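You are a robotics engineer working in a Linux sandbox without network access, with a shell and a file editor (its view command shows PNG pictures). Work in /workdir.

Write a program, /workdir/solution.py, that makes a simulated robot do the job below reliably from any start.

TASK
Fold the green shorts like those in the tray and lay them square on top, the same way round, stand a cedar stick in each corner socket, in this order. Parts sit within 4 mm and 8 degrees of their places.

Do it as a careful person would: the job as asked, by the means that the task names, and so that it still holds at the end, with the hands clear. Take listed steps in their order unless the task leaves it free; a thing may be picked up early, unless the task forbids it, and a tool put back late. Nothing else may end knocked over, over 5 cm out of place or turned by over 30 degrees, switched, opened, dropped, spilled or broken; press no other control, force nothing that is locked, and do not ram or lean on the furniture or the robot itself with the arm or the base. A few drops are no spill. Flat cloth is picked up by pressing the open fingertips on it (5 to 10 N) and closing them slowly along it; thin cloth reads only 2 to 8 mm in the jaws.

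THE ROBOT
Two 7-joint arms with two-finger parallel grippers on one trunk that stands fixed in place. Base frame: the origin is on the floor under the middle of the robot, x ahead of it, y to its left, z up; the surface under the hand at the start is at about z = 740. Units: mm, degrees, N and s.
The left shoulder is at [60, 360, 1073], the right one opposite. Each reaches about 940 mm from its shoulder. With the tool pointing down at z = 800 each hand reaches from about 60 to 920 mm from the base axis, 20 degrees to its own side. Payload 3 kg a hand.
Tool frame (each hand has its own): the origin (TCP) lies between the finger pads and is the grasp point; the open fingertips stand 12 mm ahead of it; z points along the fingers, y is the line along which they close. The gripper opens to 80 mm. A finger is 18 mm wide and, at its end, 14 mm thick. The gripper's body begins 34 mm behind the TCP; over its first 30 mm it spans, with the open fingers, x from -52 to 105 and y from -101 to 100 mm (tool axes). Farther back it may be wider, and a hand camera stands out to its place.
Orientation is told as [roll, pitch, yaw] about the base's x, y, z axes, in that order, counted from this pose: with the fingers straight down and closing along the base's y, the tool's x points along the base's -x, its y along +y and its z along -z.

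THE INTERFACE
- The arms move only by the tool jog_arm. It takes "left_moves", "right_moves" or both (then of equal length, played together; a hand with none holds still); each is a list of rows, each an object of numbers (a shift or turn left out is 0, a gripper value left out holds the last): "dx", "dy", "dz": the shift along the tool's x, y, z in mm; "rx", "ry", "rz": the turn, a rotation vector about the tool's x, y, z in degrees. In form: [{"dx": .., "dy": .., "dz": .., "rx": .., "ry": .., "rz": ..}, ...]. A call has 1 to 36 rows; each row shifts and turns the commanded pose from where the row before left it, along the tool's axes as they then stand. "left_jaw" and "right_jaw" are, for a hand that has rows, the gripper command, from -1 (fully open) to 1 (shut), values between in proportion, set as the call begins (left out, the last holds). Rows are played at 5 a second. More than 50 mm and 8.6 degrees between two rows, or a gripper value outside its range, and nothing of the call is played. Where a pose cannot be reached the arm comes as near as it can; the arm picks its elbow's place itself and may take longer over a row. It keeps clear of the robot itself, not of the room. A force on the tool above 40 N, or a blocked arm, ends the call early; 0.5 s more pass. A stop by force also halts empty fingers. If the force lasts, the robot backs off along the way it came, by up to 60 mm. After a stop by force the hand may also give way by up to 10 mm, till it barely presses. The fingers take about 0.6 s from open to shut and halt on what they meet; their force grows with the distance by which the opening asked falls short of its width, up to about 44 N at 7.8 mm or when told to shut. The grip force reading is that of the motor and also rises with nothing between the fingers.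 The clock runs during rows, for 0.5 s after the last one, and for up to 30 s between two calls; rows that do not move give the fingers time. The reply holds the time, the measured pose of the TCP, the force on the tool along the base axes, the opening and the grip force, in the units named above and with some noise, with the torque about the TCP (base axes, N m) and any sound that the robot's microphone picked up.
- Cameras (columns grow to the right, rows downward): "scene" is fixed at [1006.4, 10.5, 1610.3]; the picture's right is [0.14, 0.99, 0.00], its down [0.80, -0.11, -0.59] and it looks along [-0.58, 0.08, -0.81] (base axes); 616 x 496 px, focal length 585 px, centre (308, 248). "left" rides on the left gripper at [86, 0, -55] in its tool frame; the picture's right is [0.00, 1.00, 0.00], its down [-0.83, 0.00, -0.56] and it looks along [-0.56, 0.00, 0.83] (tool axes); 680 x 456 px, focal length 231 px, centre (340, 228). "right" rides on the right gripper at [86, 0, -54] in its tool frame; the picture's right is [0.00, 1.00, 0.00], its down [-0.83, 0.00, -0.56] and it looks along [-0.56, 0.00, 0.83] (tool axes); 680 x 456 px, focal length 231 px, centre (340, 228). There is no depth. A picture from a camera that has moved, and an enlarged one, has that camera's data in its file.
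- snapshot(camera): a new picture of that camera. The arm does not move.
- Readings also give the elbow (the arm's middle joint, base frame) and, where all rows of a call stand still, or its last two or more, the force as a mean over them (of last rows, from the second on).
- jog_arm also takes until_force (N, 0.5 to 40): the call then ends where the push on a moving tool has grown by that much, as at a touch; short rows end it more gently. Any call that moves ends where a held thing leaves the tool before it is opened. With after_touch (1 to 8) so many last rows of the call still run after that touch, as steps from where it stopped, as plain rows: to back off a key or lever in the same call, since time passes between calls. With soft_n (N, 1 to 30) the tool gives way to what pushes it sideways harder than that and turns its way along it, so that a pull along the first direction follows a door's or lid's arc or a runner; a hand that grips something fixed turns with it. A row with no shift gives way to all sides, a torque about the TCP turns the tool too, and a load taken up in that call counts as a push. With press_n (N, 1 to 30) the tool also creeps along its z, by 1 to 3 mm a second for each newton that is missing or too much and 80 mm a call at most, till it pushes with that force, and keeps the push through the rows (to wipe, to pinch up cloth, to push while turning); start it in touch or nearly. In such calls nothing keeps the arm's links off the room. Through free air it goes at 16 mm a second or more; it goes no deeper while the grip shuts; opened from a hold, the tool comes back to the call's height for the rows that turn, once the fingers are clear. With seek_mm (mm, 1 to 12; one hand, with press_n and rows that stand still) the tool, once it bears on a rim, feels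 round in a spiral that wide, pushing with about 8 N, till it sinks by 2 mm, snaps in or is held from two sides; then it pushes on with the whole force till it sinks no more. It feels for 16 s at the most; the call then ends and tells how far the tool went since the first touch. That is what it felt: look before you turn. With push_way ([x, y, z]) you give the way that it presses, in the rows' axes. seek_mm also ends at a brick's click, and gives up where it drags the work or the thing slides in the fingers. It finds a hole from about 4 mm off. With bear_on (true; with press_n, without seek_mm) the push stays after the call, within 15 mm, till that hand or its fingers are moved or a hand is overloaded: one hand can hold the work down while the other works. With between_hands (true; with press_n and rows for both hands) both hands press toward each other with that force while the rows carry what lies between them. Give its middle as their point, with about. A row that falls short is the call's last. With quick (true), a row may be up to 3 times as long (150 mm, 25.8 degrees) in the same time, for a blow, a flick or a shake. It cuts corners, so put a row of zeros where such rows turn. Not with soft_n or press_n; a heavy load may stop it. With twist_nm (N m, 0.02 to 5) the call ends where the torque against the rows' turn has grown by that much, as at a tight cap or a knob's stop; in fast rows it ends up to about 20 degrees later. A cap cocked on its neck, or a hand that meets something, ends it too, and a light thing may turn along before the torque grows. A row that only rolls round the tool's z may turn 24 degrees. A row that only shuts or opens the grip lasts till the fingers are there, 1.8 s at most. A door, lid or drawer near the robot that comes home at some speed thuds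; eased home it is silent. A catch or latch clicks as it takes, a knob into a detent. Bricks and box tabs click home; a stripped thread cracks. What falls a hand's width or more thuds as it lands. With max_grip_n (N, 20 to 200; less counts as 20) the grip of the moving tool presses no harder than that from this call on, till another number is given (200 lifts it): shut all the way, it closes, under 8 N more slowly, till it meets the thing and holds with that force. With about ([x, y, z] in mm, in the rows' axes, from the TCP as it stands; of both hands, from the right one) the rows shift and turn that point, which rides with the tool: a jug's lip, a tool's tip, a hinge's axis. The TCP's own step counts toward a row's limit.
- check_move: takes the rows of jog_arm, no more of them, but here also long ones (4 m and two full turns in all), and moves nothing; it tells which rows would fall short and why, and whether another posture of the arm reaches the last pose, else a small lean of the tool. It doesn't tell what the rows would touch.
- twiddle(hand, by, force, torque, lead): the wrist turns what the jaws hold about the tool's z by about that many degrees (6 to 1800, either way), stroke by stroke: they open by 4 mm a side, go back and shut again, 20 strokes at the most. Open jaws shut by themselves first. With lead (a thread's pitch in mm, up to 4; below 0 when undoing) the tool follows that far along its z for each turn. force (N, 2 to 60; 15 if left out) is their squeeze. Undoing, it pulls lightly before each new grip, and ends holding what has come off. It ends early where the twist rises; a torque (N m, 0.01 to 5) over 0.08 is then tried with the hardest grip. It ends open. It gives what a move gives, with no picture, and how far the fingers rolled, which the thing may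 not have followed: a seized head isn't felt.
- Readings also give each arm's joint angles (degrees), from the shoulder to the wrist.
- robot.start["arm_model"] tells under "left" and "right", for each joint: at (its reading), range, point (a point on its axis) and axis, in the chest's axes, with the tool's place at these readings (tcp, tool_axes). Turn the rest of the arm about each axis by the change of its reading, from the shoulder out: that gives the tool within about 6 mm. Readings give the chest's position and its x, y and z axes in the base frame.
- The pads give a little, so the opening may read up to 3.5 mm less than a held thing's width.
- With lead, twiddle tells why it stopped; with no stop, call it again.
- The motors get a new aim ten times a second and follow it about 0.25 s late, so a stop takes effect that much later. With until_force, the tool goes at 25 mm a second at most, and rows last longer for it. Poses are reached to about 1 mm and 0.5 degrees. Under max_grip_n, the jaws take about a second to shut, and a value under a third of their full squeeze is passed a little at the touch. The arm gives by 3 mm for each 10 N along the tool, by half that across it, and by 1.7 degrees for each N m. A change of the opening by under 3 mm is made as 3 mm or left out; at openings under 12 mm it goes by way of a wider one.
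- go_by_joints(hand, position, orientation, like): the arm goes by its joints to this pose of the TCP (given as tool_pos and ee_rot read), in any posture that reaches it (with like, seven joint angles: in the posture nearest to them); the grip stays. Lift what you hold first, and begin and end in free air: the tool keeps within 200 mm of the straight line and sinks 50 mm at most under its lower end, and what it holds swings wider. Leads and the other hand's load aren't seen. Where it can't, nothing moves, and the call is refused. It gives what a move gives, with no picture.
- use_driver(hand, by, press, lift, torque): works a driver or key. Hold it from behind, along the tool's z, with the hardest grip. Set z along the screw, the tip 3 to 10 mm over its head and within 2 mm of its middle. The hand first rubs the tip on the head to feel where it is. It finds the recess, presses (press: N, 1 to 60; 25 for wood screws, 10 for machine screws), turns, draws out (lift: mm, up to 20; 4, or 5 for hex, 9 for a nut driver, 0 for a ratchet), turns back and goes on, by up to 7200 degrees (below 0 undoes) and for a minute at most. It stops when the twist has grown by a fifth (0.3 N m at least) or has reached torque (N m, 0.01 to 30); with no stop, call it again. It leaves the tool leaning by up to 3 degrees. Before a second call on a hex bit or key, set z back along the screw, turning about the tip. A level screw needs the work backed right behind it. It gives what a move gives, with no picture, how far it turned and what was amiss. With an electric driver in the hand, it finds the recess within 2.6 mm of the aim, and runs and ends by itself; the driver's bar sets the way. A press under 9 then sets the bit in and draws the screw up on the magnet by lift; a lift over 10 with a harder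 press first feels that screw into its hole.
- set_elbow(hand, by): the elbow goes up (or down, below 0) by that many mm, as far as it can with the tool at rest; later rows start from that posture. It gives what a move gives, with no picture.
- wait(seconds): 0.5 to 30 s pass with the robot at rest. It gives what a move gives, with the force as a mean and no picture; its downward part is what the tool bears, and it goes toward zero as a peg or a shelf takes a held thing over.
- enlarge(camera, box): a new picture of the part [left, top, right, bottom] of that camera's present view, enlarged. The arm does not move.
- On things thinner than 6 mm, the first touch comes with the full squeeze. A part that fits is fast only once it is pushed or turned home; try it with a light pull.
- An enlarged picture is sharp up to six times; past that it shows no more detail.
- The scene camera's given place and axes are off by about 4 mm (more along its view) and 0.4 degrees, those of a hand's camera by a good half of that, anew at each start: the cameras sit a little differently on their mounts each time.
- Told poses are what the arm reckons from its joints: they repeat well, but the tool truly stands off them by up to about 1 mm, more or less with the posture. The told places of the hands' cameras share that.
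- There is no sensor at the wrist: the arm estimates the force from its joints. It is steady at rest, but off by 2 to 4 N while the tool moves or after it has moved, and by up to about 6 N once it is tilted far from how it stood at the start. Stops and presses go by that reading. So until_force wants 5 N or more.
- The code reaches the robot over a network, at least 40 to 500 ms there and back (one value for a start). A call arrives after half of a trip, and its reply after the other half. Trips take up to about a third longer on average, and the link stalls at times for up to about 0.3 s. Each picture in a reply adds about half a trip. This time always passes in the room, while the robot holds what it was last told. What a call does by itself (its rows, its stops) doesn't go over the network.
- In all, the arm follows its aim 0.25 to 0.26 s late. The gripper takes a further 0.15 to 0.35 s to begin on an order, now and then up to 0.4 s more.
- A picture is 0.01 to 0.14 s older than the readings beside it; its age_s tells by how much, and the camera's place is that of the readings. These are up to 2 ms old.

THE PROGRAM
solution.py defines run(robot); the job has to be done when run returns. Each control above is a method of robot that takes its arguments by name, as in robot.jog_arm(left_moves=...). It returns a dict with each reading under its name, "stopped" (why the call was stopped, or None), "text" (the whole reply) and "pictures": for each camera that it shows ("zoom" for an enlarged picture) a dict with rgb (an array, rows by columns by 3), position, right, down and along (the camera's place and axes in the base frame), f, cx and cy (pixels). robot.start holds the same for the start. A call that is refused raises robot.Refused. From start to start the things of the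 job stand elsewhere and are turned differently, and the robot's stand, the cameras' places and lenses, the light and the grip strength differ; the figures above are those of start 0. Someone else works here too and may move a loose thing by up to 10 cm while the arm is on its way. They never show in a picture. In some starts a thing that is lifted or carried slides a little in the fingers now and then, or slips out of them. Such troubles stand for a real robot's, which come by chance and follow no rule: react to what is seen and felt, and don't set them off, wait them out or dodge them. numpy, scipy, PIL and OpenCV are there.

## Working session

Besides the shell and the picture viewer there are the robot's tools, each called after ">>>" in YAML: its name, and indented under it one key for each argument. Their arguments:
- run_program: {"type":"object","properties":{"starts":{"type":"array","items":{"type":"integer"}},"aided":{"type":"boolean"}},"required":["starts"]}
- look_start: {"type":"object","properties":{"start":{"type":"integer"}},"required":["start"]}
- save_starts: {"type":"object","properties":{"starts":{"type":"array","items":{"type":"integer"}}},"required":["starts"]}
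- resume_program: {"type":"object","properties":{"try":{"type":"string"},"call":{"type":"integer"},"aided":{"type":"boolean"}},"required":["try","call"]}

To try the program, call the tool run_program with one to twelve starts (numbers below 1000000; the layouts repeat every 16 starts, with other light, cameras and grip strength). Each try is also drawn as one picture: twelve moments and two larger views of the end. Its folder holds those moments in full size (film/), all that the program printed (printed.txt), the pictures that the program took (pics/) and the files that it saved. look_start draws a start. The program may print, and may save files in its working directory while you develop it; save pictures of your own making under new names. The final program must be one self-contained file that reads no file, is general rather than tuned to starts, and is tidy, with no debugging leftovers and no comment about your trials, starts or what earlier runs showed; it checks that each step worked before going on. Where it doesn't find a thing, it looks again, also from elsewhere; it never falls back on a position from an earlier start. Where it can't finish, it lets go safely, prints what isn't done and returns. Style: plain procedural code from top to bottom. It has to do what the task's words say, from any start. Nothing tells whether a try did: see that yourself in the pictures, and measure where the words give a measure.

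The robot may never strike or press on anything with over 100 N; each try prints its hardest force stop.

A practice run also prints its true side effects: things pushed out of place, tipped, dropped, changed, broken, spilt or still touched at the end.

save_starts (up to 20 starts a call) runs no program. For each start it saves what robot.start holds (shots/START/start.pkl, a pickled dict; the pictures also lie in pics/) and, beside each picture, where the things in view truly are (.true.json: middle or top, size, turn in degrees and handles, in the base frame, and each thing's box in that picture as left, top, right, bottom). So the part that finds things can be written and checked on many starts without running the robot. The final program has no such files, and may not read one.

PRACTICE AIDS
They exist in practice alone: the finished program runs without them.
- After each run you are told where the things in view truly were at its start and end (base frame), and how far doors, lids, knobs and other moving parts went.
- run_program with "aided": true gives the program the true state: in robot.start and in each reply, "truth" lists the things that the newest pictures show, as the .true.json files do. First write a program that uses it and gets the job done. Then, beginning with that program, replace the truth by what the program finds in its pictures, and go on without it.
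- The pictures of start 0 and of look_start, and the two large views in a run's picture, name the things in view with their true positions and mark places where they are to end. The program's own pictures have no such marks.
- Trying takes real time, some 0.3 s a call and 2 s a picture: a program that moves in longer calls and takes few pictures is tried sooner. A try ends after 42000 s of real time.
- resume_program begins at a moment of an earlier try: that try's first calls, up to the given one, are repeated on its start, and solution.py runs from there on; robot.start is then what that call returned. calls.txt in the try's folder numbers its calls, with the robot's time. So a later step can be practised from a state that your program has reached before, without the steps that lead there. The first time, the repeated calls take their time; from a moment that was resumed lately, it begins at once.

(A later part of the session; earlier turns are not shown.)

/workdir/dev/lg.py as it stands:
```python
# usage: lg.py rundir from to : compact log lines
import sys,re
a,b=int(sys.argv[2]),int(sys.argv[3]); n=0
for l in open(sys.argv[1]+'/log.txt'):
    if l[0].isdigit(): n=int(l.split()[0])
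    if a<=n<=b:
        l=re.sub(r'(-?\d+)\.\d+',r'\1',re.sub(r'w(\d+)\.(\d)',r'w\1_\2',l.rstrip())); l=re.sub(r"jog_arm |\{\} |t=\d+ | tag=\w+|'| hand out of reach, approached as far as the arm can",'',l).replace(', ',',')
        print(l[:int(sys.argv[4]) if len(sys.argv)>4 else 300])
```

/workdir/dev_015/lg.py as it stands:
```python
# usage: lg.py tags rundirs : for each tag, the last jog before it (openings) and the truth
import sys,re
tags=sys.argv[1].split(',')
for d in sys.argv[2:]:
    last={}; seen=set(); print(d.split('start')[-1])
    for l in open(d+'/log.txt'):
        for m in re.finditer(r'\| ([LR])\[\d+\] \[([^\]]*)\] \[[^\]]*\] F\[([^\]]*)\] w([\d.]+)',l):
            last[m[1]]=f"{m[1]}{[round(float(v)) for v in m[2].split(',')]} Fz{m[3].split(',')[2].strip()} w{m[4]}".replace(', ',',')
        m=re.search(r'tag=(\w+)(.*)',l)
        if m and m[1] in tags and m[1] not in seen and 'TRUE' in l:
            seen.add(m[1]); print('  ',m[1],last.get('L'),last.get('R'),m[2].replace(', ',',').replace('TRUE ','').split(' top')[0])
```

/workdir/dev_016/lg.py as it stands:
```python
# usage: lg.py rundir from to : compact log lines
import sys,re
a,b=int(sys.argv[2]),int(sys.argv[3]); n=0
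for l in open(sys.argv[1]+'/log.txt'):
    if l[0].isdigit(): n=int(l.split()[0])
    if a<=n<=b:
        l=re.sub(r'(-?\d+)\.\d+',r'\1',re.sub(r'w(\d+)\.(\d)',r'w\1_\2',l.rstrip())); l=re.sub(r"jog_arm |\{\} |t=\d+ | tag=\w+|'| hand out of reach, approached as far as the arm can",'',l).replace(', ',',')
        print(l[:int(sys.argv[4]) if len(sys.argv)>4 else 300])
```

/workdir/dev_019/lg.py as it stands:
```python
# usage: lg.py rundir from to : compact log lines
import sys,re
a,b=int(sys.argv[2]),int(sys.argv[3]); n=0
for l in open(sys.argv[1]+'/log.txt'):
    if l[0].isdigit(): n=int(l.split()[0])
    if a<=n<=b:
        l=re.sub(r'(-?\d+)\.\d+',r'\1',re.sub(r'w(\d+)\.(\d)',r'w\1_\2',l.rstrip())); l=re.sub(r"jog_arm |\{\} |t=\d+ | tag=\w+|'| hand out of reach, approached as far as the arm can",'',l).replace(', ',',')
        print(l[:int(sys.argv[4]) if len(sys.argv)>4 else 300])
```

View /workdir/tmp/a.png

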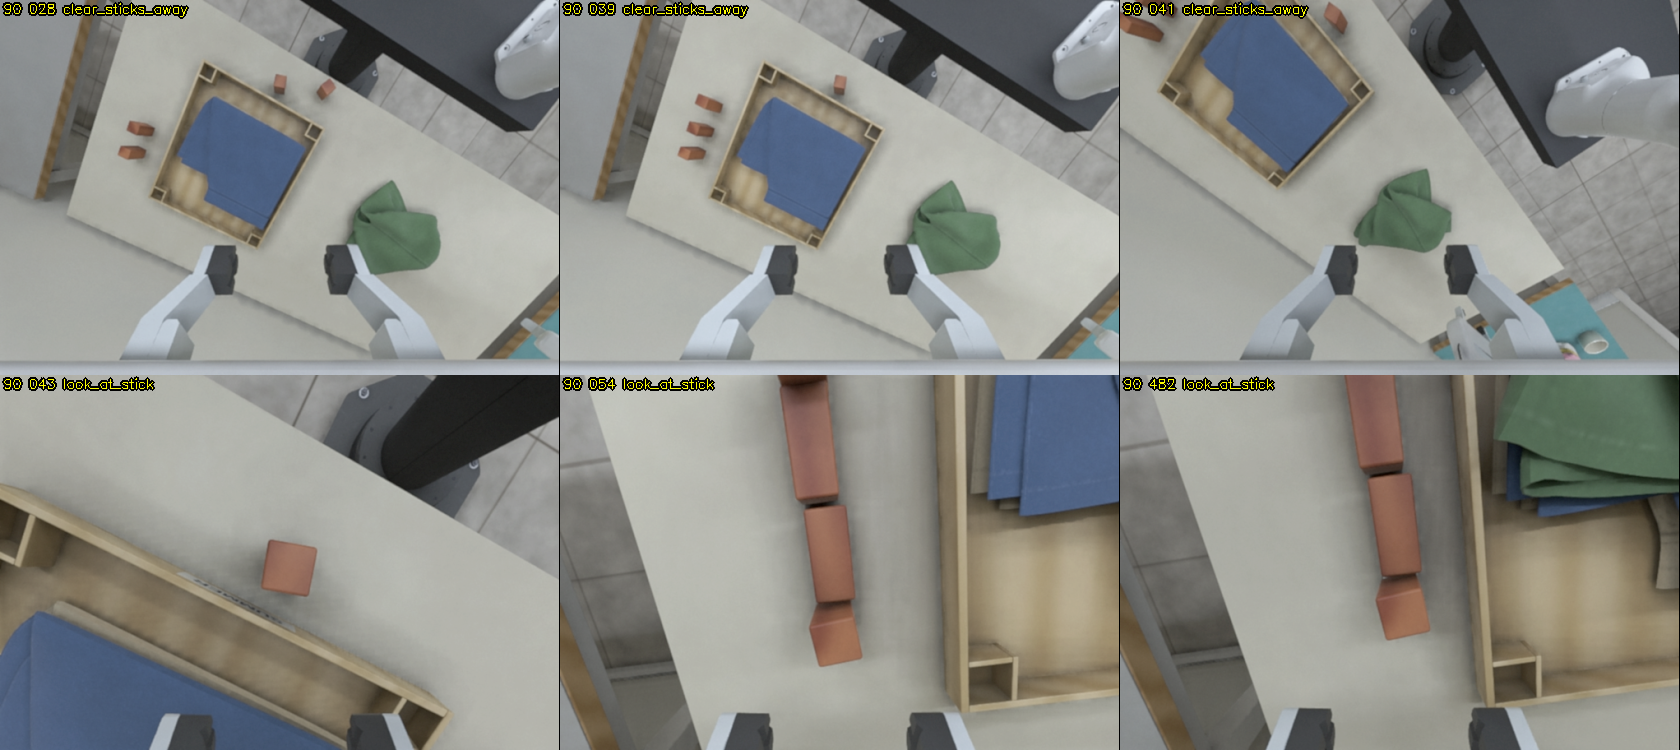

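```bash
cd /workdir && ls -l --time-style=+%H:%M runs/021_start{81,94}/{log.txt,film.png} | awk '{print $6,$7}'; cat runs/021_start94/printed.txt | tail -2; nproc; uptime; n=$(grep -n "pinch_take_first_corner.*STOP" runs/021_start89/log.txt | head -1 | cut -d: -f2 | cut -d' ' -f1); python dev/lg.py runs/021_start89 $((n-3)) $((n+11)) 150 | grep -v TRUE; echo; grep -B3 "AGAIN" runs/021_start92/log.txt | cut -c1-420; grep  "# stick\|# plan\|held thing" runs/021_start88/log.txt | sed -E 's/\.[0-9]//g; s/jog_arm.*\| R//; s/F\[.*row/ SLIP row/' | cut -c1-90 | tail -n +9
```

```text
00:00 runs/021_start81/film.png
14:51 runs/021_start81/log.txt
00:00 runs/021_start94/film.png
16:24 runs/021_start94/log.txt
Not done: the shorts do not lie neatly folded on the pile.
Not done: 4 of the sockets have no stick.
2
 19:54:53 up 14:23,  0 users,  load average: 0.06, 0.05, 0.01
163 <pinch_take_first_corner> {left_jaw: -0} | L[10] [475,233,847] [-0,0,55] F[-0,1,-0] w60_3 q[29,7,-11,150,4,22,69]
164 <pinch_take_first_corner> | L[4] [475,235,757] [-0,0,55] F[-0,1,0] w60_3 q[27,23,-6,146,17,10,58]
165 <pinch_take_first_corner> {press_n: 7,left_jaw: -0} | L[4] [476,235,752] [-0,0,55] F[-0,1,6] w60_2 q[26,24,-6,146,17,9,58]
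166 <pinch_take_first_corner> {press_n: 7,max_grip_n: 100,left_jaw: 1} | L[5] [475,235,752] [0,-0,55] F[-0,0,0] w49_1 q[27,24,-7,146,17,9,59] STOP sto
167 <pinch_take_first_corner> | L[3] [474,235,782] [0,-0,55] F[-0,0,-0] w53_0 q[31,19,-11,148,14,13,61]
168 <pinch_take_first_corner> {left_jaw: -0} | L[1] [474,235,782] [0,-0,55] F[-0,0,-0] w76_0 q[31,19,-11,148,14,13,61]
169 <pinch_take_first_corner> | L[3] [476,234,756] [0,0,55] F[-1,-0,0] w76_0 q[28,24,-7,146,17,10,59]
170 <pinch_take_first_corner> {press_n: 9,left_jaw: -0} | L[4] [476,233,752] [-0,0,55] F[-2,1,7] w76_0 q[27,25,-7,146,18,9,58]
171 <pinch_take_first_corner> {press_n: 9,max_grip_n: 100,left_jaw: 1} | L[5] [476,233,753] [-0,0,55] F[0,0,0] w69_4 q[27,24,-7,146,18,9,58] STOP stop
172 <pinch_take_first_corner> | L[3] [476,234,782] [-0,0,55] F[-1,1,-1] w69_4 q[30,19,-10,147,15,13,61]
173 <pinch_take_first_corner> {left_jaw: -1} | L[1] [476,234,782] [-0,0,55] F[-1,1,-1] w80_0 q[30,19,-10,147,15,13,61]
174 <pinch_take_first_corner> | L[3] [475,234,756] [-0,0,55] F[0,1,1] w80_0 q[28,24,-7,146,18,10,58]
175 <pinch_take_first_corner> {press_n: 10,left_jaw: -1} | L[4] [476,233,752] [-0,0,55] F[-2,1,10] w79_7 q[27,25,-7,146,18,9,58]
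176 <pinch_take_first_corner> {press_n: 10,max_grip_n: 100,left_jaw: 1} | L[5] [476,234,754] [-0,-0,55] F[1,0,-0] w66_6 q[27,24,-7,146,18,9,58] STOP s
177 <pinch_take_first_corner> | L[3] [476,234,781] [0,-0,55] F[-0,0,-0] w71_2 q[31,19,-11,147,15,13,61]
# AGAIN the cloth is not caught

112 t=224.0 jog_arm <pinch_take_second_corner> {'press_n': 7, 'max_grip_n': 100, 'right_jaw': 1.0} | R[5] [566.8, 218.9, 755.7] [-0.7, -0.4, 91.3] F[0.7, 0.9, 6.2] w8.4 q[24, 75, 43, 58, -49, 61, -24]
113 t=225.1 jog_arm <pinch_take_second_corner> {} | R[3] [566.0, 218.6, 780.9] [-0.3, -0.3, 91.3] F[-0.8, 0.4, -0.1] w7.8 q[24, 72, 44, 60, -48, 63, -24]
114 t=228.5 jog_arm <lay_by_corners> {} | L[16] [561.8, 519.5, 1280.1] [0.1, -0.1, -91.9] F[-0.3, -1.1, -2.7] w2.7 q[-16, -4, -1, 93, 0, 91, -109] | R[16] [556.7, 66.1, 1259.6] [-1.4, -1.1, 90.1] F[1.2, -0.7, -0.2] w0.0 q[1, 31, 61, 62, -28, 98, -36] STOP stopped in row 14 (right hand): the held thing left the tool; the commanded pose !! stopped in row 14 (right hand): the held thing left the tool; the commanded pose
# AGAIN the cloth slipped or a hand was stopped
# stick [735, -460, 770] -0 1 [([734, -460, 771], 90)]
# plan 22 28 [735, -460, 790, 179, 14, -0] [829, -32, 837, 180, 14, 0]
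# stick [668, -457, 770] -0 1 [([667, -456, 771], 90)]
# plan 21 28 [668, -457, 790, 179, 14, -0] [829, -32, 837, 180, 14, 0]
# stick [667, -456, 770] -0 1 [([666, -455, 771], 90)]
# plan 11 28 [667, -456, 790, 89, -0, -14] [884, -353, 837, 190, 13, 2]
# stick [597, -456, 770] -0 1 [([596, -456, 771], -180)]
# plan 11 28 [597, -456, 790, 89, -0, -14] [885, -352, 837, 190, 13, 2]
# stick [599, -455, 770] 0 1 [([598, -454, 771], 180)]
# plan 11 28 [599, -455, 790, 90, 0, -14] [878, -278, 837, 194, 13, 3]
# stick [600, -455, 770] 0 1 [([600, -455, 771], -180)]
# plan 11 28 [600, -455, 790, 90, 0, -14] [866, -206, 837, 200, 13, 4]
346 t=737 [18] [826, -295, 837] [-0, 14, 174]  SLIP row 14 (right hand): the held thing le
# stick [858, -165, 779] -160 -0 [([849, -168, 777], -161)]
# plan 29 28 [844, -169, 793, 197, 13, 4] [735, -457, 803, 90, 0, 33]
# stick [735, -458, 753] 89 0 [([735, -458, 754], 90)]
# stick [733, -458, 753] 95 0 [([735, -458, 754], 90)]
# plan 22 28 [733, -478, 758, -90, 0, 38] [735, -457, 803, -90, 0, -38]
# stick [744, -358, 753] -151 0 [([746, -357, 754], -68)]
# plan 60 28 [744, -358, 758, 21, 0, 0] [735, -457, 770, -90, -0, 0]
# stick [736, -458, 753] 89 0 [([735, -458, 754], 180)]
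# stick [733, -458, 753] 89 0 [([735, -458, 754], 180)]
# plan 22 28 [733, -478, 758, -90, 0, 38] [735, -457, 803, -90, 0, -38]
# stick [735, -448, 770] -0 1 [([735, -447, 771], 180)]
# plan 11 28 [735, -448, 790, 179, 14, -0] [866, -208, 837, 200, 13, 4]
# stick [856, -166, 781] -160 -0 [([848, -167, 777], -160)]
# plan 26 28 [842, -170, 795, 197, 13, 4] [735, -457, 803, 90, 0, 32]
# stick [735, -451, 753] 96 0 [([735, -451, 754], 90)]
# stick [733, -451, 753] 89 0 [([735, -451, 754], 90)]
# plan 22 28 [733, -471, 758, -90, 0, 38] [735, -457, 803, -90, 0, -38]
# stick [736, -448, 770] -0 1 []
# plan 11 28 [736, -448, 790, 179, 14, -0] [867, -209, 837, 200, 13, 4]
# stick [678, -390, 753] -86 0 [([680, -389, 754], -109)]
# plan 22 28 [679, -409, 758, -86, -2, 37] [735, -457, 803, -90, 0, -38]
# stick [736, -447, 770] 0 1 [([735, -447, 771], 90)]
# plan 11 28 [736, -447, 790, 90, 0, -14] [394, 43, 837, 200, 13, 4]
# stick [485, -463, 753] -173 0 [([486, -463, 754], -90)]
# plan 23 28 [505, -463, 758, 0, -38, -0] [735, -457, 803, 90, 0, 38]
# stick [736, -466, 770] 1 1 []
# plan 29 28 [736, -466, 790, 91, 0, -14] [530, -329, 837, 199, 13, 4]
```

```bash
cd /workdir && n=$(grep "<inspect_fold>" runs/021_start88/log.txt | tail -1 | cut -d' ' -f1); python dev/lg.py runs/021_start88 $((n+18)) $((n+72)) 135 | grep -v "TRUE\|enlarge\|release_stick\|look_at"; python dev/sheet.py tmp/a.png 5 330 find_tray:-15,find_tray:-14,find_tray:-13,find_tray:-12,find_tray:-11,find_tray:-10,find_tray:-9,find_tray:-8,find_tray:-7,find_tray:-6 runs/021_start88
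```

```text
260 <feel_into_socket> {until_force: 7} | R[10] [830,-79,800] [0,14,-179] F[2,0,-0] w28_1 q[-1,74,41,54,-55,53,-139]
# probe [-2,0] -26
263 <find_tray> | R[24] [684,-226,1132] [0,18,12] F[2,0,2] w46_0 q[-8,33,31,63,-14,105,8]
# tray [651,-233,0] [[651,-234,758]]
# stick [668,-457,770] -0 1 [([667,-456,771],90)]
# plan 21 28 [668,-457,790,179,14,-0] [829,-32,837,180,14,0]
267 <carry_stick> {right_jaw: -0} | R[14] [667,-456,871] [0,13,179] F[1,-0,1] w49_0 q[-59,37,49,119,-51,29,-155]
268 <carry_stick> | R[4] [667,-457,790] [0,13,179] F[0,-0,0] w49_0 q[-51,45,38,115,-60,23,-149]
269 <carry_stick> {max_grip_n: 200,right_jaw: 1} | R[1] [667,-457,790] [0,13,179] F[1,-0,1] w28_1 q[-51,45,38,115,-60,23,-149]
270 <carry_stick> | R[18] [829,-34,838] [0,14,-179] F[1,-4,0] w28_1 q[6,73,38,47,-49,57,-140]
271 <aim_at_socket> | R[3] [829,-33,837] [0,14,-179] F[0,-5,2] w28_1 q[7,74,38,45,-49,58,-140]
# fits [818,-91] [830,-32] 0 0
273 <aim_at_socket> | R[3] [829,-32,837] [0,14,-180] F[1,-5,2] w28_1 q[7,74,38,45,-49,58,-140]
# fits [817,-90] [829,-32] 0 0
275 <socket_stick> | R[17] [666,-455,833] [-0,13,179] F[0,-0,-0] w28_1 q[-56,40,44,118,-55,26,-153]
276 <set_stick_down> {until_force: 6} | R[36] [667,-455,790] [-0,13,179] F[2,1,1] w28_1 q[-51,45,38,116,-60,23,-149] STOP stopped in ro
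279 <find_tray> | R[24] [684,-227,1131] [0,17,11] F[-0,0,0] w46_0 q[-10,33,34,64,-15,104,8]
# tray [673,-188,10] [[673,-189,758]]
# stick [667,-456,770] -0 1 [([666,-455,771],90)]
# plan 11 28 [667,-456,790,89,-0,-14] [884,-353,837,190,13,2]
283 <carry_stick> {right_jaw: -0} | R[4] [666,-456,870] [0,13,89] F[2,0,0] w49_0 q[-39,32,34,111,-44,48,-66]
284 <carry_stick> | R[4] [667,-456,790] [0,13,89] F[1,0,2] w49_0 q[-34,41,28,109,-51,42,-60]
285 <carry_stick> {max_grip_n: 200,right_jaw: 1} | R[1] [667,-456,790] [0,13,89] F[1,0,1] w28_1 q[-34,41,28,109,-51,42,-60]
286 <carry_stick> | R[17] [884,-353,837] [0,14,-170] F[1,1,2] w28_1 q[-24,73,48,55,-52,54,-171]
287 <aim_at_socket> | R[3] [884,-353,837] [0,14,-169] F[1,-0,0] w28_1 q[-24,73,48,55,-52,54,-172]
# fits [879,-309] [884,-352] 1 0
289 <aim_at_socket> | R[6] [867,-262,837] [0,14,-169] F[1,-1,0] w28_1 q[-19,70,46,61,-53,52,-163]
# fits [878,-305] 1
# aim 6 [876,-308] [-2,0]
291 <feel_into_socket> | R[6] [878,-309,833] [0,14,-169] F[1,-0,-0] w28_1 q[-21,72,46,58,-52,53,-168]
292 <feel_into_socket> {until_force: 7} | R[10] [878,-308,824] [0,13,-169] F[-0,-0,2] w28_1 q[-21,73,46,57,-51,52,-168] STOP stopped in
# probe [0,0] -2
293 <feel_into_socket> | R[3] [882,-307,834] [0,14,-169] F[1,-0,-0] w28_1 q[-21,72,46,56,-51,52,-168]
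294 <feel_into_socket> {until_force: 7} | R[10] [882,-308,826] [0,14,-169] F[0,-0,1] w28_1 q[-20,73,45,56,-51,52,-168] STOP stopped in 
# probe [2,0] -0
295 <feel_into_socket> | R[4] [875,-308,834] [-0,13,-170] F[0,-1,-0] w28_1 q[-22,71,46,59,-51,52,-167]
296 <feel_into_socket> {until_force: 7} | R[10] [875,-307,799] [0,13,-169] F[1,-1,0] w28_1 q[-20,74,44,57,-51,50,-168]
# probe [-2,0] -27
299 <find_tray> | R[25] [689,-183,1133] [0,15,15] F[0,1,1] w46_0 q[-3,35,31,61,-15,103,7]
# tray [674,-188,10] [[673,-189,758]]
# stick [597,-456,770] -0 1 [([596,-456,771],-180)]
# plan 11 28 [597,-456,790,89,-0,-14] [885,-352,837,190,13,2]
303 <carry_stick> {right_jaw: -0} | R[4] [596,-456,870] [0,14,89] F[1,-0,0] w49_0 q[-36,20,28,127,-39,39,-67]
304 <carry_stick> | R[4] [597,-457,791] [0,14,89] F[1,-0,1] w49_0 q[-33,31,23,124,-50,34,-58]
305 <carry_stick> {max_grip_n: 200,right_jaw: 1} | R[1] [597,-457,791] [0,14,89] F[1,-1,0] w28_1 q[-33,31,23,124,-50,34,-58]
306 <carry_stick> | R[17] [884,-351,837] [-0,14,-169] F[0,0,-0] w28_1 q[-23,72,44,55,-47,53,-173]
307 <aim_at_socket> | R[3] [886,-352,837] [0,14,-169] F[0,-0,0] w28_1 q[-22,72,44,55,-48,53,-173]
# fits [879,-309] [886,-351] 0 0
309 <aim_at_socket> | R[6] [870,-262,838] [0,14,-169] F[2,-4,0] w28_1 q[-17,68,42,61,-49,50,-164]
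# fits [890,-310] -0
311 <aim_at_socket> | R[6] [884,-351,835] [-0,13,-169] F[0,-0,0] w28_1 q[-22,72,45,54,-48,54,-174]
# fits [867,-296] [884,-349] 0 0
313 <socket_stick> | R[16] [596,-456,837] [-0,14,90] F[0,-1,2] w28_1 q[-35,24,26,126,-44,36,-63]
314 <set_stick_down> {until_force: 6} | R[36] [597,-455,791] [0,14,89] F[1,0,0] w28_1 q[-33,31,23,124,-51,34,-57] STOP stopped in row 2
```

View /workdir/tmp/a.png

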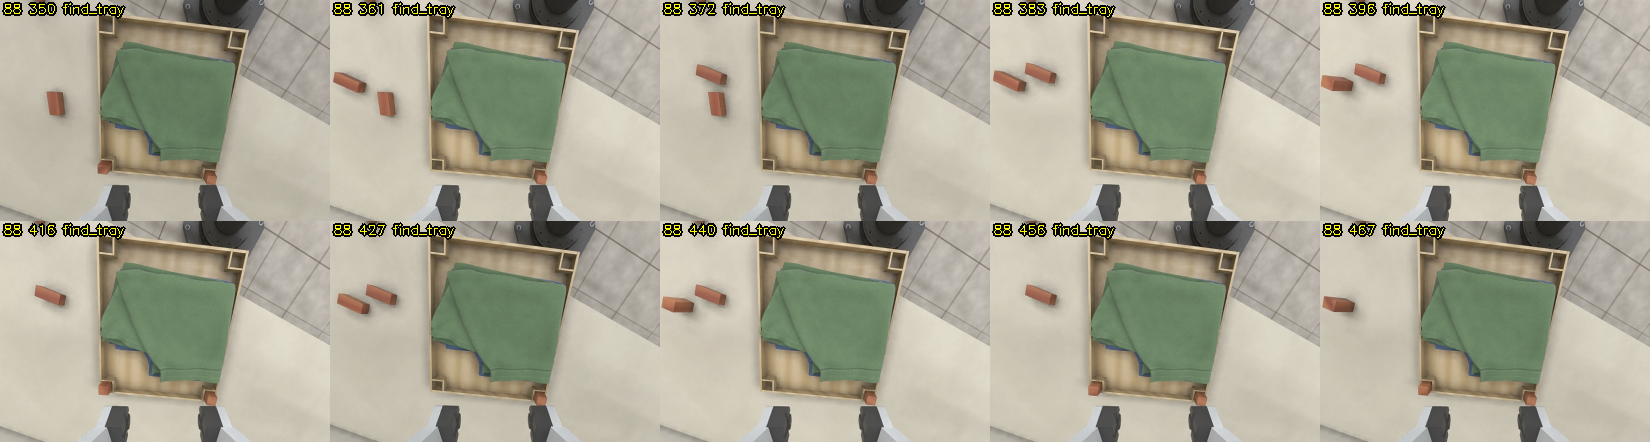

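```bash
cd /workdir && wc -l dev/core_*.py solution.py && cat dev/ed.py && cat dev/build.py && cat dev/core_motion.py dev/core_see.py
```

```text
   419 dev/core_cloth.py
   280 dev/core_motion.py
    58 dev/core_see.py
   286 dev/core_sticks.py
   138 dev/core_things.py
  1243 solution.py
  2424 total
M,V,T,S,C='dev/core_motion.py','dev/core_see.py','dev/core_things.py','dev/core_sticks.py','dev/core_cloth.py'
def sub(f,a,b):
    s=open(f).read(); assert s.count(a)==1,(f,a,s.count(a))
    open(f,'w').write(s.replace(a,b))
# usage: build.py start start ... (dev build, lane index by start) | build.py final
import sys,pickle
parts=[open('/workdir/dev/'+f).read() for f in ('core_motion.py','core_see.py','core_things.py','core_sticks.py','core_cloth.py')]
src='\n'.join(parts)
if sys.argv[1]=='final':
    src=''.join(l for l in src.splitlines(True) if not l.rstrip().endswith('#dev'))
else:
    lanes={pickle.load(open(f'/workdir/shots/{k}/start.pkl','rb'))['left_tool_pos'][0]:i for i,k in enumerate(sys.argv[1:]) if k!='-'}
    src+=open('/workdir/dev/hook.py').read()+f'\nLANES={lanes}\n'
open('/workdir/solution.py','w').write(src)
"""Folds the green shorts onto the pile in the tray, then stands a cedar stick in each corner socket.

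The sticks are first lined up out of the way, and the tray is slid to where both hands reach it.
The shorts are shaken out, laid flat, doubled half on the pile and turned over onto it.
When the sticks are in, the tray is slid back to its place.
"""
import numpy as np
import cv2
from scipy import ndimage
from scipy.optimize import least_squares, minimize
from scipy.spatial import KDTree
from scipy.spatial.transform import Rotation

HANDS = ('left', 'right')
SIDE = {'left': 1.0, 'right': -1.0}
SHOULDER = {'left': np.array([60.0, 360.0, 1073.0]), 'right': np.array([60.0, -360.0, 1073.0])}
TOOL_DOWN = np.diag([-1.0, 1.0, -1.0])
CAMERA_AT = np.array([85.5, 0.0, -54.5])
CAMERA_AXES = np.array([[0.0, 1.0, 0.0], [-0.8269, 0.0, -0.5624], [-0.5624, 0.0, 0.8269]]).T
HAND_EDGE = np.array([[-52.0, y, -34.0] for y in range(-100, 101, 20)])
COLOUR_BLUR = 2.5
CELL = 2.0
TABLE = 740.0
EASY_REACH = (285.0, 695.0)

RIM = TABLE + 36
PILE_TOP = TABLE + 38
TRAY_HALF = np.array([200.0, 175.0])
WALL = 6.0
SOCKETS = np.array([[178.5, 153.5], [178.5, -153.5], [-178.5, 153.5], [-178.5, -153.5]])
SOCKET_HALF = np.array([15.5, 15.5])
STICK = np.array([28.0, 28.0, 62.0])
STICK_CORNERS = (np.indices((2, 2, 2)).reshape(3, -1).T - 0.5) * STICK
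SEATED_TOP = TABLE + 67
STICK_HOLD = 51.0
LOW_LIFT = 12.0
PROBES = 2.6 * np.array([[0, 0], [1, 0], [-1, 0], [0, 1], [0, -1], [1, 1], [1, -1], [-1, -1], [-1, 1]])

WORK_PLACE = np.array([650.0, -235.0, 0.0])
CLOTH_LINE = 285.0
LEG_LENGTH = 193.0
BARE_CORNER = 6.3
FINGER_ROOM = 60.0
MOST_OVERHANG = np.array([[17.0, 22.0], [19.0, 17.0]])
FOLDING_TIME = 3000.0
LOOKOUTS = np.array([[530.0, -110.0], [480.0, 120.0], [600.0, -380.0]])
REST = {'left': np.array([600.0, 520.0, 1000.0, 0, 0, 0]), 'right': np.array([610.0, -320.0, 1000.0, 60, 0, 0])}
OUT_OF_WAY = np.array([640.0, -580.0, 1000.0, 120, 0, 0])
TURNING = ((70, 220, 90, -45, 10, 80), (160, 130, 160, -58, 10, 50), (190, 10, 185, -68, 0, 20), (150, -85, 175, -68, -35, -10),
           (75, -175, 120, -45, 0, -30))
PATS = ((95, 128), (0, 128), (-95, 125), (-95, 55), (-95, -15), (-95, -85), (-15, -45), (40, -5), (100, 15), (100, 70))
ELBOW_OUT = (3, 64, 44, 80, -50, 45, -84)

state = {}


# ---------------------------------------------------------------- motion
# A pose is (x, y, z, yaw, lean_x, lean_y): the tool points down, is turned by
# yaw, and its fingers are then leant toward (lean_x, lean_y), all in degrees.

def need(condition, trouble):
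    if not condition:
        raise RuntimeError(trouble)


def unit(degrees):
    return np.array([np.cos(np.radians(degrees)), np.sin(np.radians(degrees))])


def heading(vector):
    return np.degrees(np.arctan2(vector[1], vector[0]))


def wrap(angle, period=360.0):
    return (angle + period / 2) % period - period / 2


def pose(xy, z, yaw, lean=(0.0, 0.0)):
    return np.array([xy[0], xy[1], z, yaw, lean[0], lean[1]], float)


def tilted(point, yaw, tilt):
    """A pose leant about the jaws' closing line, so that the hand's camera rises."""
    return pose(point, point[2], yaw, -tilt * unit(yaw))


def raised(p, dz):
    return p + [0, 0, dz, 0, 0, 0]


def tool_axes(p):
    lean = Rotation.from_rotvec([p[5], -p[4], 0.0], degrees=True)
    return (lean * Rotation.from_euler('z', p[3], degrees=True)).as_matrix() @ TOOL_DOWN


def pose_of(hand):
    reply = state['reply']
    turn = Rotation.from_euler('xyz', reply[hand + '_ee_rot'], degrees=True)
    fingers = turn.apply([0.0, 0.0, -1.0])
    lean = np.degrees(np.arccos(np.clip(-fingers[2], -1, 1))) * unit(heading(fingers))
    upright = Rotation.from_rotvec([-lean[1], lean[0], 0.0], degrees=True) * turn
    yaw = heading(upright.apply([1.0, 0.0, 0.0]))
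    last = state['yaw'][hand]
    return np.array([*reply[hand + '_tool_pos'], last + wrap(yaw - last), *lean])


def opening(hand):
    return state['reply'][hand + '_grip_width']


def jaw(width):
    return float(np.clip(1 - width / 40.0, -1, 1))


def jog(**arguments):
    state['reply'] = state['robot'].jog_arm(**arguments)
    return state['reply']


def step_between(a, b):
    axes = tool_axes(a)
    return axes.T @ (b[:3] - a[:3]), Rotation.from_matrix(axes.T @ tool_axes(b)).as_rotvec(degrees=True)


def move(ways, step=48.0, ease=2, rest=0, **options):
    """Takes each hand in `ways` through its poses, leg by leg together. True unless a stop ended it."""
    most = max(len(poses) for poses in ways.values())
    ways = {hand: np.array([pose_of(hand), *poses, *[poses[-1]] * (most - len(poses))]) for hand, poses in ways.items()}
    cost = 1e-6
    for way in ways.values():
        legs = np.diff(way, axis=0)
        turn = np.hypot(legs[:, 3], np.linalg.norm(legs[:, 4:], axis=1))
        cost = np.maximum(cost, np.maximum(np.linalg.norm(legs[:, :3], axis=1) / step, turn / 8.0))
    marks = np.r_[0.0, np.cumsum(cost)]
    count = int(np.ceil(marks[-1]))
    while True:
        speed = np.convolve(np.ones(count), np.ones(ease))
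        along = np.r_[0.0, np.cumsum(speed) / speed.sum(), np.ones(rest)] * marks[-1]
        paths = {hand: np.column_stack([np.interp(along, marks, column) for column in way.T]) for hand, way in ways.items()}
        steps = {hand: [step_between(a, b) for a, b in zip(path, path[1:])] for hand, path in paths.items()}
        if all(np.linalg.norm(turn) < 8.5 for rows in steps.values() for _, turn in rows):
            break
        count += 1
    for first in range(0, len(along) - 1, 36):
        moves = {hand + '_moves': [dict(zip(('dx', 'dy', 'dz', 'rx', 'ry', 'rz'), map(float, [*shift, *turn])))
                                   for shift, turn in rows[first:first + 36]] for hand, rows in steps.items()}
        reply = jog(**moves, **options)
        for hand, path in paths.items():
            state['yaw'][hand] = path[min(first + 36, len(path) - 1), 3]
        if reply['stopped']:
            return False
    return True


def move_both(*pairs, **options):
    return move({hand: [pair[hand] for pair in pairs] for hand in HANDS}, **options)


def grip(widths, rows=1, **options):
    for hand, width in widths.items():
        options[hand + '_moves'] = [{'dz': 0.0}] * rows
        options[hand + '_jaw'] = jaw(width)
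    return jog(**options)


def stretch(hand, p):
    """How far the wrist is from the shoulder in this pose."""
    fingers = tool_axes(p)[:, 2]
    out = p[:3] - 207 * fingers - SHOULDER[hand]
    return np.hypot(out @ fingers, np.linalg.norm(np.cross(out, fingers)) - 88)


def bearing(hand, xy):
    return heading(np.asarray(xy[:2]) - SHOULDER[hand][:2])


def strain(hand, p):
    """By how much the pose lies outside the arm's easy reach or the wrist's range."""
    turn = SIDE[hand] * (bearing(hand, p) - p[3])
    return max(stretch(hand, p) - EASY_REACH[1], EASY_REACH[0] - stretch(hand, p), 3 * (turn - 190), -3 * (105 + turn), 0.0)


def reaching(hand, p, most=45.0, way=None):
    """The pose, leant along `way` (else the line from the shoulder) as little as brings it within easy reach."""
    way = unit(bearing(hand, p)) if way is None else way
    angles = sorted(np.arange(-most, most + 1, 2.0), key=abs)
    leant = [p + [0, 0, 0, 0, *(angle * way)] for angle in angles]
    return min(leant, key=lambda q: max(stretch(hand, q) - EASY_REACH[1], EASY_REACH[0] - stretch(hand, q), 0.0))


def arrived(hand, p):
    shift, turn = step_between(pose_of(hand), p)
    return np.linalg.norm(shift) < 12 and np.linalg.norm(turn) < 6


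def go_by_joints(hand, goal, like):
    orientation = Rotation.from_matrix(tool_axes(goal) @ TOOL_DOWN).as_euler('xyz', degrees=True)
    try:
        state['reply'] = state['robot'].go_by_joints(hand=hand, position=goal[:3].tolist(), orientation=orientation.tolist(),
                                                     like=[float(angle) for angle in like])
    except state['robot'].Refused:
        return
    state['yaw'][hand] = goal[3]


def travel(ways, **options):
    """Takes empty hands through free air. An arm caught in a poor posture goes the rest by its joints."""
    if not move(ways, ease=3, **options):
        return False
    for hand, poses in ways.items():
        goal, joints = poses[-1], state['reply'][hand + '_joint angles']
        if not arrived(hand, goal) or max(abs(joints[0]), abs(joints[2])) > 105:
            way = SIDE[hand] * bearing(hand, goal)
            go_by_joints(hand, goal, [-way, 15, 0, 120, 0, 50, SIDE[hand] * goal[3] - way])
    return all(arrived(hand, poses[-1]) for hand, poses in ways.items())


def clear_of_things(hand):
    p = pose_of(hand)
    return reaching(hand, raised(p, max(0, TABLE + 140 - p[2])), 30)


def to_rest(hand):
    return {hand: [clear_of_things(hand), REST[hand]]}


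def viewpoint(hand, xy, height, yaw=None):
    """A pose from which the hand's camera looks down at the place, as steeply as the arm's reach allows."""
    way = unit(bearing(hand, xy))
    yaw = heading(way) if yaw is None else yaw
    for slant in range(0, 62, 2):
        p = pose(xy - height * np.tan(np.radians(slant)) * way, TABLE + height, yaw, slant * way - 22 * unit(yaw))
        p[:3] -= tool_axes(p) @ CAMERA_AT
        if stretch(hand, p) < EASY_REACH[1]:
            break
    return p


def look_from_above(hand, xy, height, yaw=None, meanwhile=None):
    travel({hand: [clear_of_things(hand), viewpoint(hand, np.asarray(xy), height, yaw)], **(meanwhile or {})})


# ---------------------------------------------------------------- pictures

def project(picture, points):
    offset = np.asarray(points, float) - picture['position']
    depth = offset @ picture['along']
    return np.stack([picture['cx'] + picture['f'] * (offset @ picture['right']) / depth,
                     picture['cy'] + picture['f'] * (offset @ picture['down']) / depth], axis=-1)


def rays(picture, pixels):
    pixels = np.asarray(pixels, float)
    return (picture['along'] + (pixels[..., :1] - picture['cx']) / picture['f'] * picture['right']
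            + (pixels[..., 1:] - picture['cy']) / picture['f'] * picture['down'])


def on_level(picture, pixels, z):
    ray = rays(picture, pixels)
    return picture['position'] + ray * (z - picture['position'][2]) / ray[..., 2:]


def view(hand, xy, height, meanwhile=None):
    look_from_above(hand, xy, height, meanwhile=meanwhile)
    return state['robot'].snapshot(camera=hand)['pictures'][hand]


def close_up(hand, point, radius):
    """An enlarged picture that shows `radius` mm above and below the point."""
    p = pose_of(hand)
    axes = tool_axes(p)
    x, y, depth = (axes @ CAMERA_AXES).T @ (np.asarray(point, float) - p[:3] - axes @ CAMERA_AT)
    wide = state['robot'].start['pictures'][hand]
    height, width = wide['rgb'].shape[:2]
    half = np.clip(wide['f'] * radius / depth, height / 12, height / 2 - 1)
    column = np.clip(wide['cx'] + wide['f'] * x / depth, half, width - half)
    row = np.clip(wide['cy'] + wide['f'] * y / depth, half, height - half)
    box = [int(column - half), int(row - half), int(column + half), int(row + half)]
    return state['robot'].enlarge(camera=hand, box=box)['pictures']['zoom']

def overhead(picture, z, centre, radius, cell=CELL):
    """The picture redrawn as a map of level z: its colours, where it has any, and each cell's x and y."""
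    span = np.arange(-radius, radius + cell / 2, cell)
    places = np.stack(np.meshgrid(centre[0] + span, centre[1] + span, indexing='ij'), axis=-1)
    points = np.dstack([places, np.full(places.shape[:2], z)])
    pixels = project(picture, points).astype(np.float32)
    height, width = picture['rgb'].shape[:2]
    seen = ((points - picture['position']) @ picture['along'] > 1) & (pixels > 1).all(-1) & (pixels < [width - 2, height - 2]).all(-1)
    colours = cv2.remap(cv2.GaussianBlur(picture['rgb'], (0, 0), 1.0), pixels - 0.5, None, cv2.INTER_LINEAR)
    return colours * seen[..., None], seen, places


def tints(colours):
    """How far green stands above red, and above blue, as logarithms."""
    level = np.log(colours.astype(np.float32) + 4)
    return level[..., 1] - level[..., 0], level[..., 1] - level[..., 2]


def green(colours):
    over_red, over_blue = tints(colours)
    return (over_red > 0.06) & (over_blue > 0.16)


def largest(mask):
    labels, count = ndimage.label(ndimage.binary_opening(mask, np.ones((3, 3))))
    if count == 0:
        return labels > 0
    return ndimage.binary_fill_holes(labels == 1 + np.argmax(np.bincount(labels.ravel())[1:]))


def cloth_in(picture, centre, radius=600.0, z=TABLE + 8):
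    """The places that the green shorts cover."""
    colours, seen, places = overhead(picture, z, centre, radius)
    return places[largest(green(colours) & seen)]


def area_of(points):
    return len(points) * CELL ** 2


def middle_of(points):
    return (points.min(axis=0) + points.max(axis=0)) / 2


def tip_of(points, way):
    """The outline's farthest tip along `way`, and the direction from it into the cloth."""
    along = points @ way
    tip = points[along > along.max() - 4].mean(axis=0)
    tip = tip + way * (along.max() - tip @ way)
    inward = points[np.linalg.norm(points - tip, axis=1) < 55].mean(axis=0) - tip
    return tip, inward / np.linalg.norm(inward)


def end_of(points, axis, low, high, sign=1):
    """The median place of the outline's end along this axis (0 for x, 1 for y), over a strip of the other axis."""
    across = points[:, 1 - axis]
    lines = np.unique(across[(across >= min(low, high)) & (across <= max(low, high))])
    return sign * np.median([(sign * points[across == line, axis]).max() for line in lines]) if len(lines) else np.nan
```

```bash
cd /workdir && cat dev/core_things.py
```

```text
# ---------------------------------------------------------------- finding the tray, the sticks and the table
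# The tray's place is (x, y, yaw). A stick is (middle, axes), with its length along the third axis.

def turned(points, degrees):
    c, s = unit(degrees)
    return np.asarray(points, float) @ [[c, s], [-s, c]]


def in_tray(tray, points):
    return tray[:2] + turned(points, tray[2])


def fit_edges(picture, mix, edges, outward, guess, leeway, swing):
    """The place near `guess` where this mix of the colours best rises outward at the edge points, and how well."""
    light = np.log(cv2.GaussianBlur(picture['rgb'], (0, 0), 1.0) + 4.0) @ mix

    def contrast(shifts, yaw, gap):
        marks = np.array([edges + gap * outward, edges - gap * outward]) @ Rotation.from_euler('z', yaw, degrees=True).as_matrix().T
        pixels = project(picture, marks + np.pad(guess[:2] + shifts, ((0, 0), (0, 1)))[:, None, None])
        values = ndimage.map_coordinates(light, np.moveaxis(pixels[..., ::-1], -1, 0) - 0.5, order=1)
        return np.tanh((values[:, 0] - values[:, 1]) / 0.35).mean(axis=-1)

    span = np.linspace(-leeway, leeway, 29)
    shifts = np.stack(np.meshgrid(span, span), axis=-1).reshape(-1, 2)
    yaws = guess[2] + np.arange(-swing, swing + 0.5)
    scores = np.array([contrast(shifts, yaw, 2.5) for yaw in yaws])
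    row, column = np.unravel_index(np.argmax(scores), scores.shape)
    coarse = np.array([*shifts[column], yaws[row]])
    best = minimize(lambda v: -contrast(v[None, :2], v[2] if swing else guess[2], 1.2)[0], coarse, method='Nelder-Mead',
                    options={'initial_simplex': coarse + np.vstack([np.zeros(3), np.diag([1.0, 1.0, 0.4])])}).x
    return best + [*guess[:2], 0], scores.max()


def fit_rims(picture, holes, guess, leeway, swing):
    """Fits the light rims round these dark holes (middle, half size) of the tray."""
    sides = [([*(middle + half * (way + share * way[::-1])), RIM], [*way, 0]) for middle, half in holes
             for way in unit(np.arange(0, 360, 90)).T.round() for share in np.linspace(-0.8, 0.8, 6 + int(max(half) / 12))]
    return fit_edges(picture, [0, 1, 0], *np.array(sides).transpose(1, 0, 2), guess, leeway, swing)


def fit_foot(picture, foot, yaw):
    """Fits the red lower end of a held stick, of which the hand's camera sees one face."""
    half = STICK[0] / 2
    sides = [([-half, y, foot[2]], [-1, 0, 0]) for y in np.linspace(-10, 10, 12)]
    sides += [([-half, half * side, foot[2] + z], [0, side, 0]) for z in np.linspace(3, 24, 6) for side in (-1, 1)]
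    return fit_edges(picture, [-1, 1, 0], *np.array(sides).transpose(1, 0, 2), np.array([*foot[:2], yaw]), 9, 0)


def tray_in(picture, guess):
    holes = [(0, TRAY_HALF - WALL)] + [(socket, SOCKET_HALF) for socket in SOCKETS]
    tray, score = fit_rims(picture, holes, guess, 40, 20)
    return tray if score > 0.35 else None


def pile_in(picture, centre, radius):
    """The places that the top pair in the tray covers."""
    colours, seen, places = overhead(picture, PILE_TOP, centre, radius)
    over_red, over_blue = tints(colours)
    return places[largest((over_red > 0.03) & (over_blue < -0.07) & seen)]


def cedar_patches(picture):
    """The pixels of each patch of cedar in the picture."""
    colours = cv2.GaussianBlur(picture['rgb'], (0, 0), 1.0)
    over_red, over_blue = tints(colours)
    mask = (over_red < -0.34) & (over_blue + over_red < 0.08) & (colours[..., 0] > 30)
    labels, count = ndimage.label(ndimage.binary_opening(mask, np.ones((3, 3))))
    return [np.argwhere(labels == label)[:, ::-1] + 0.5 for label in range(1, count + 1)]


def sticks_in(picture):
    """Roughly where sticks are on the table, as far as this picture shows them."""
    places = []
    for patch in cedar_patches(picture):
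        place = on_level(picture, patch.mean(axis=0), TABLE + STICK[2] / 2)
        distance = (place - picture['position']) @ picture['along']
        if distance > 0 and len(patch) * (distance / picture['f']) ** 2 > 250 and (np.abs(place[:2] - [580, 0]) < [420, 680]).all():
            places.append(place[:2])
    return places


def fit_stick(picture, patch, stick, hinges, leeway):
    """Moves the stick (by about `leeway` in height) and turns it about these axes till its outline is the patch's."""
    ways = unit(np.arange(0, 360, 10))
    outline = (patch @ ways).max(axis=0)
    scale = (stick[0] - picture['position']) @ picture['along'] / picture['f']

    def moved(v):
        return stick[0] + v[1:4], Rotation.from_rotvec(v[4:] @ hinges, degrees=True).as_matrix() @ stick[1]

    def misfit(v):
        middle, axes = moved(v)
        gaps = (project(picture, middle + STICK_CORNERS @ axes.T) @ ways).max(axis=0) - outline - COLOUR_BLUR - v[0]
        return np.r_[gaps * scale, 2 * v[0], 2 * v[3] / leeway]

    best = least_squares(misfit, np.zeros(4 + len(hinges)), loss='soft_l1', f_scale=1.5)
    return moved(best.x), np.sqrt(np.mean(best.fun ** 2))


def patch_at(picture, point):
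    """The patch of cedar nearest to the point in the picture, or None."""
    least = 200 * (picture['f'] / np.linalg.norm(point - picture['position'])) ** 2
    patches = [patch for patch in cedar_patches(picture) if len(patch) > least]
    return min(patches, key=lambda patch: np.linalg.norm(patch.mean(axis=0) - project(picture, point)), default=None)


def stick_at(picture, xy):
    """The stick nearest to the place, standing, lying or leaning, or None."""
    patch = patch_at(picture, np.array([*xy, TABLE + STICK[2] / 2]))
    if patch is None:
        return None
    fits = [fit_stick(picture, patch, (on_level(picture, patch.mean(axis=0), TABLE + height / 2),
                                       Rotation.from_euler('yz', [tilt, yaw], degrees=True).as_matrix()), np.eye(3)[2:], 1)
            for tilt, height in ((0, STICK[2]), (90, STICK[0])) for yaw in range(0, 90 + tilt, 45)]
    stick, misfit = min(fits, key=lambda fit: fit[1])
    if misfit > 1.5:
        stick, misfit = min((fit_stick(picture, patch, start, np.eye(3), 60) for start, _ in fits), key=lambda fit: fit[1])
    return stick if misfit < 4 else None


def seated(picture, tray, socket):
    """Whether a stick stands right down in this socket, in a picture taken from over the tray's middle."""
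    top = np.array([*in_tray(tray, socket), SEATED_TOP])
    patch = patch_at(picture, top)
    if patch is None:
        return False
    outward = turned(on_level(picture, patch, SEATED_TOP)[:, :2] - top[:2], -tray[2]) * np.sign(socket)
    return (np.abs(outward.max(axis=0) - 12) < 6).all()


def table_edge(picture, tray):
    """The x of the first long straight edge in front of the tray, or None."""
    colours, seen, places = overhead(picture, TABLE, tray[:2] + [-200, 250], 380)
    light = np.log(colours + 4.0)
    steps = np.where(seen[4:] & seen[:-4], np.abs(light[4:] - light[:-4]).max(axis=-1), 0)
    edges = places[:-4, 0, 0][np.median(steps, axis=1) > 0.07]
    return max(edges[edges < tray[0] - TRAY_HALF[0] - 30], default=None)
```

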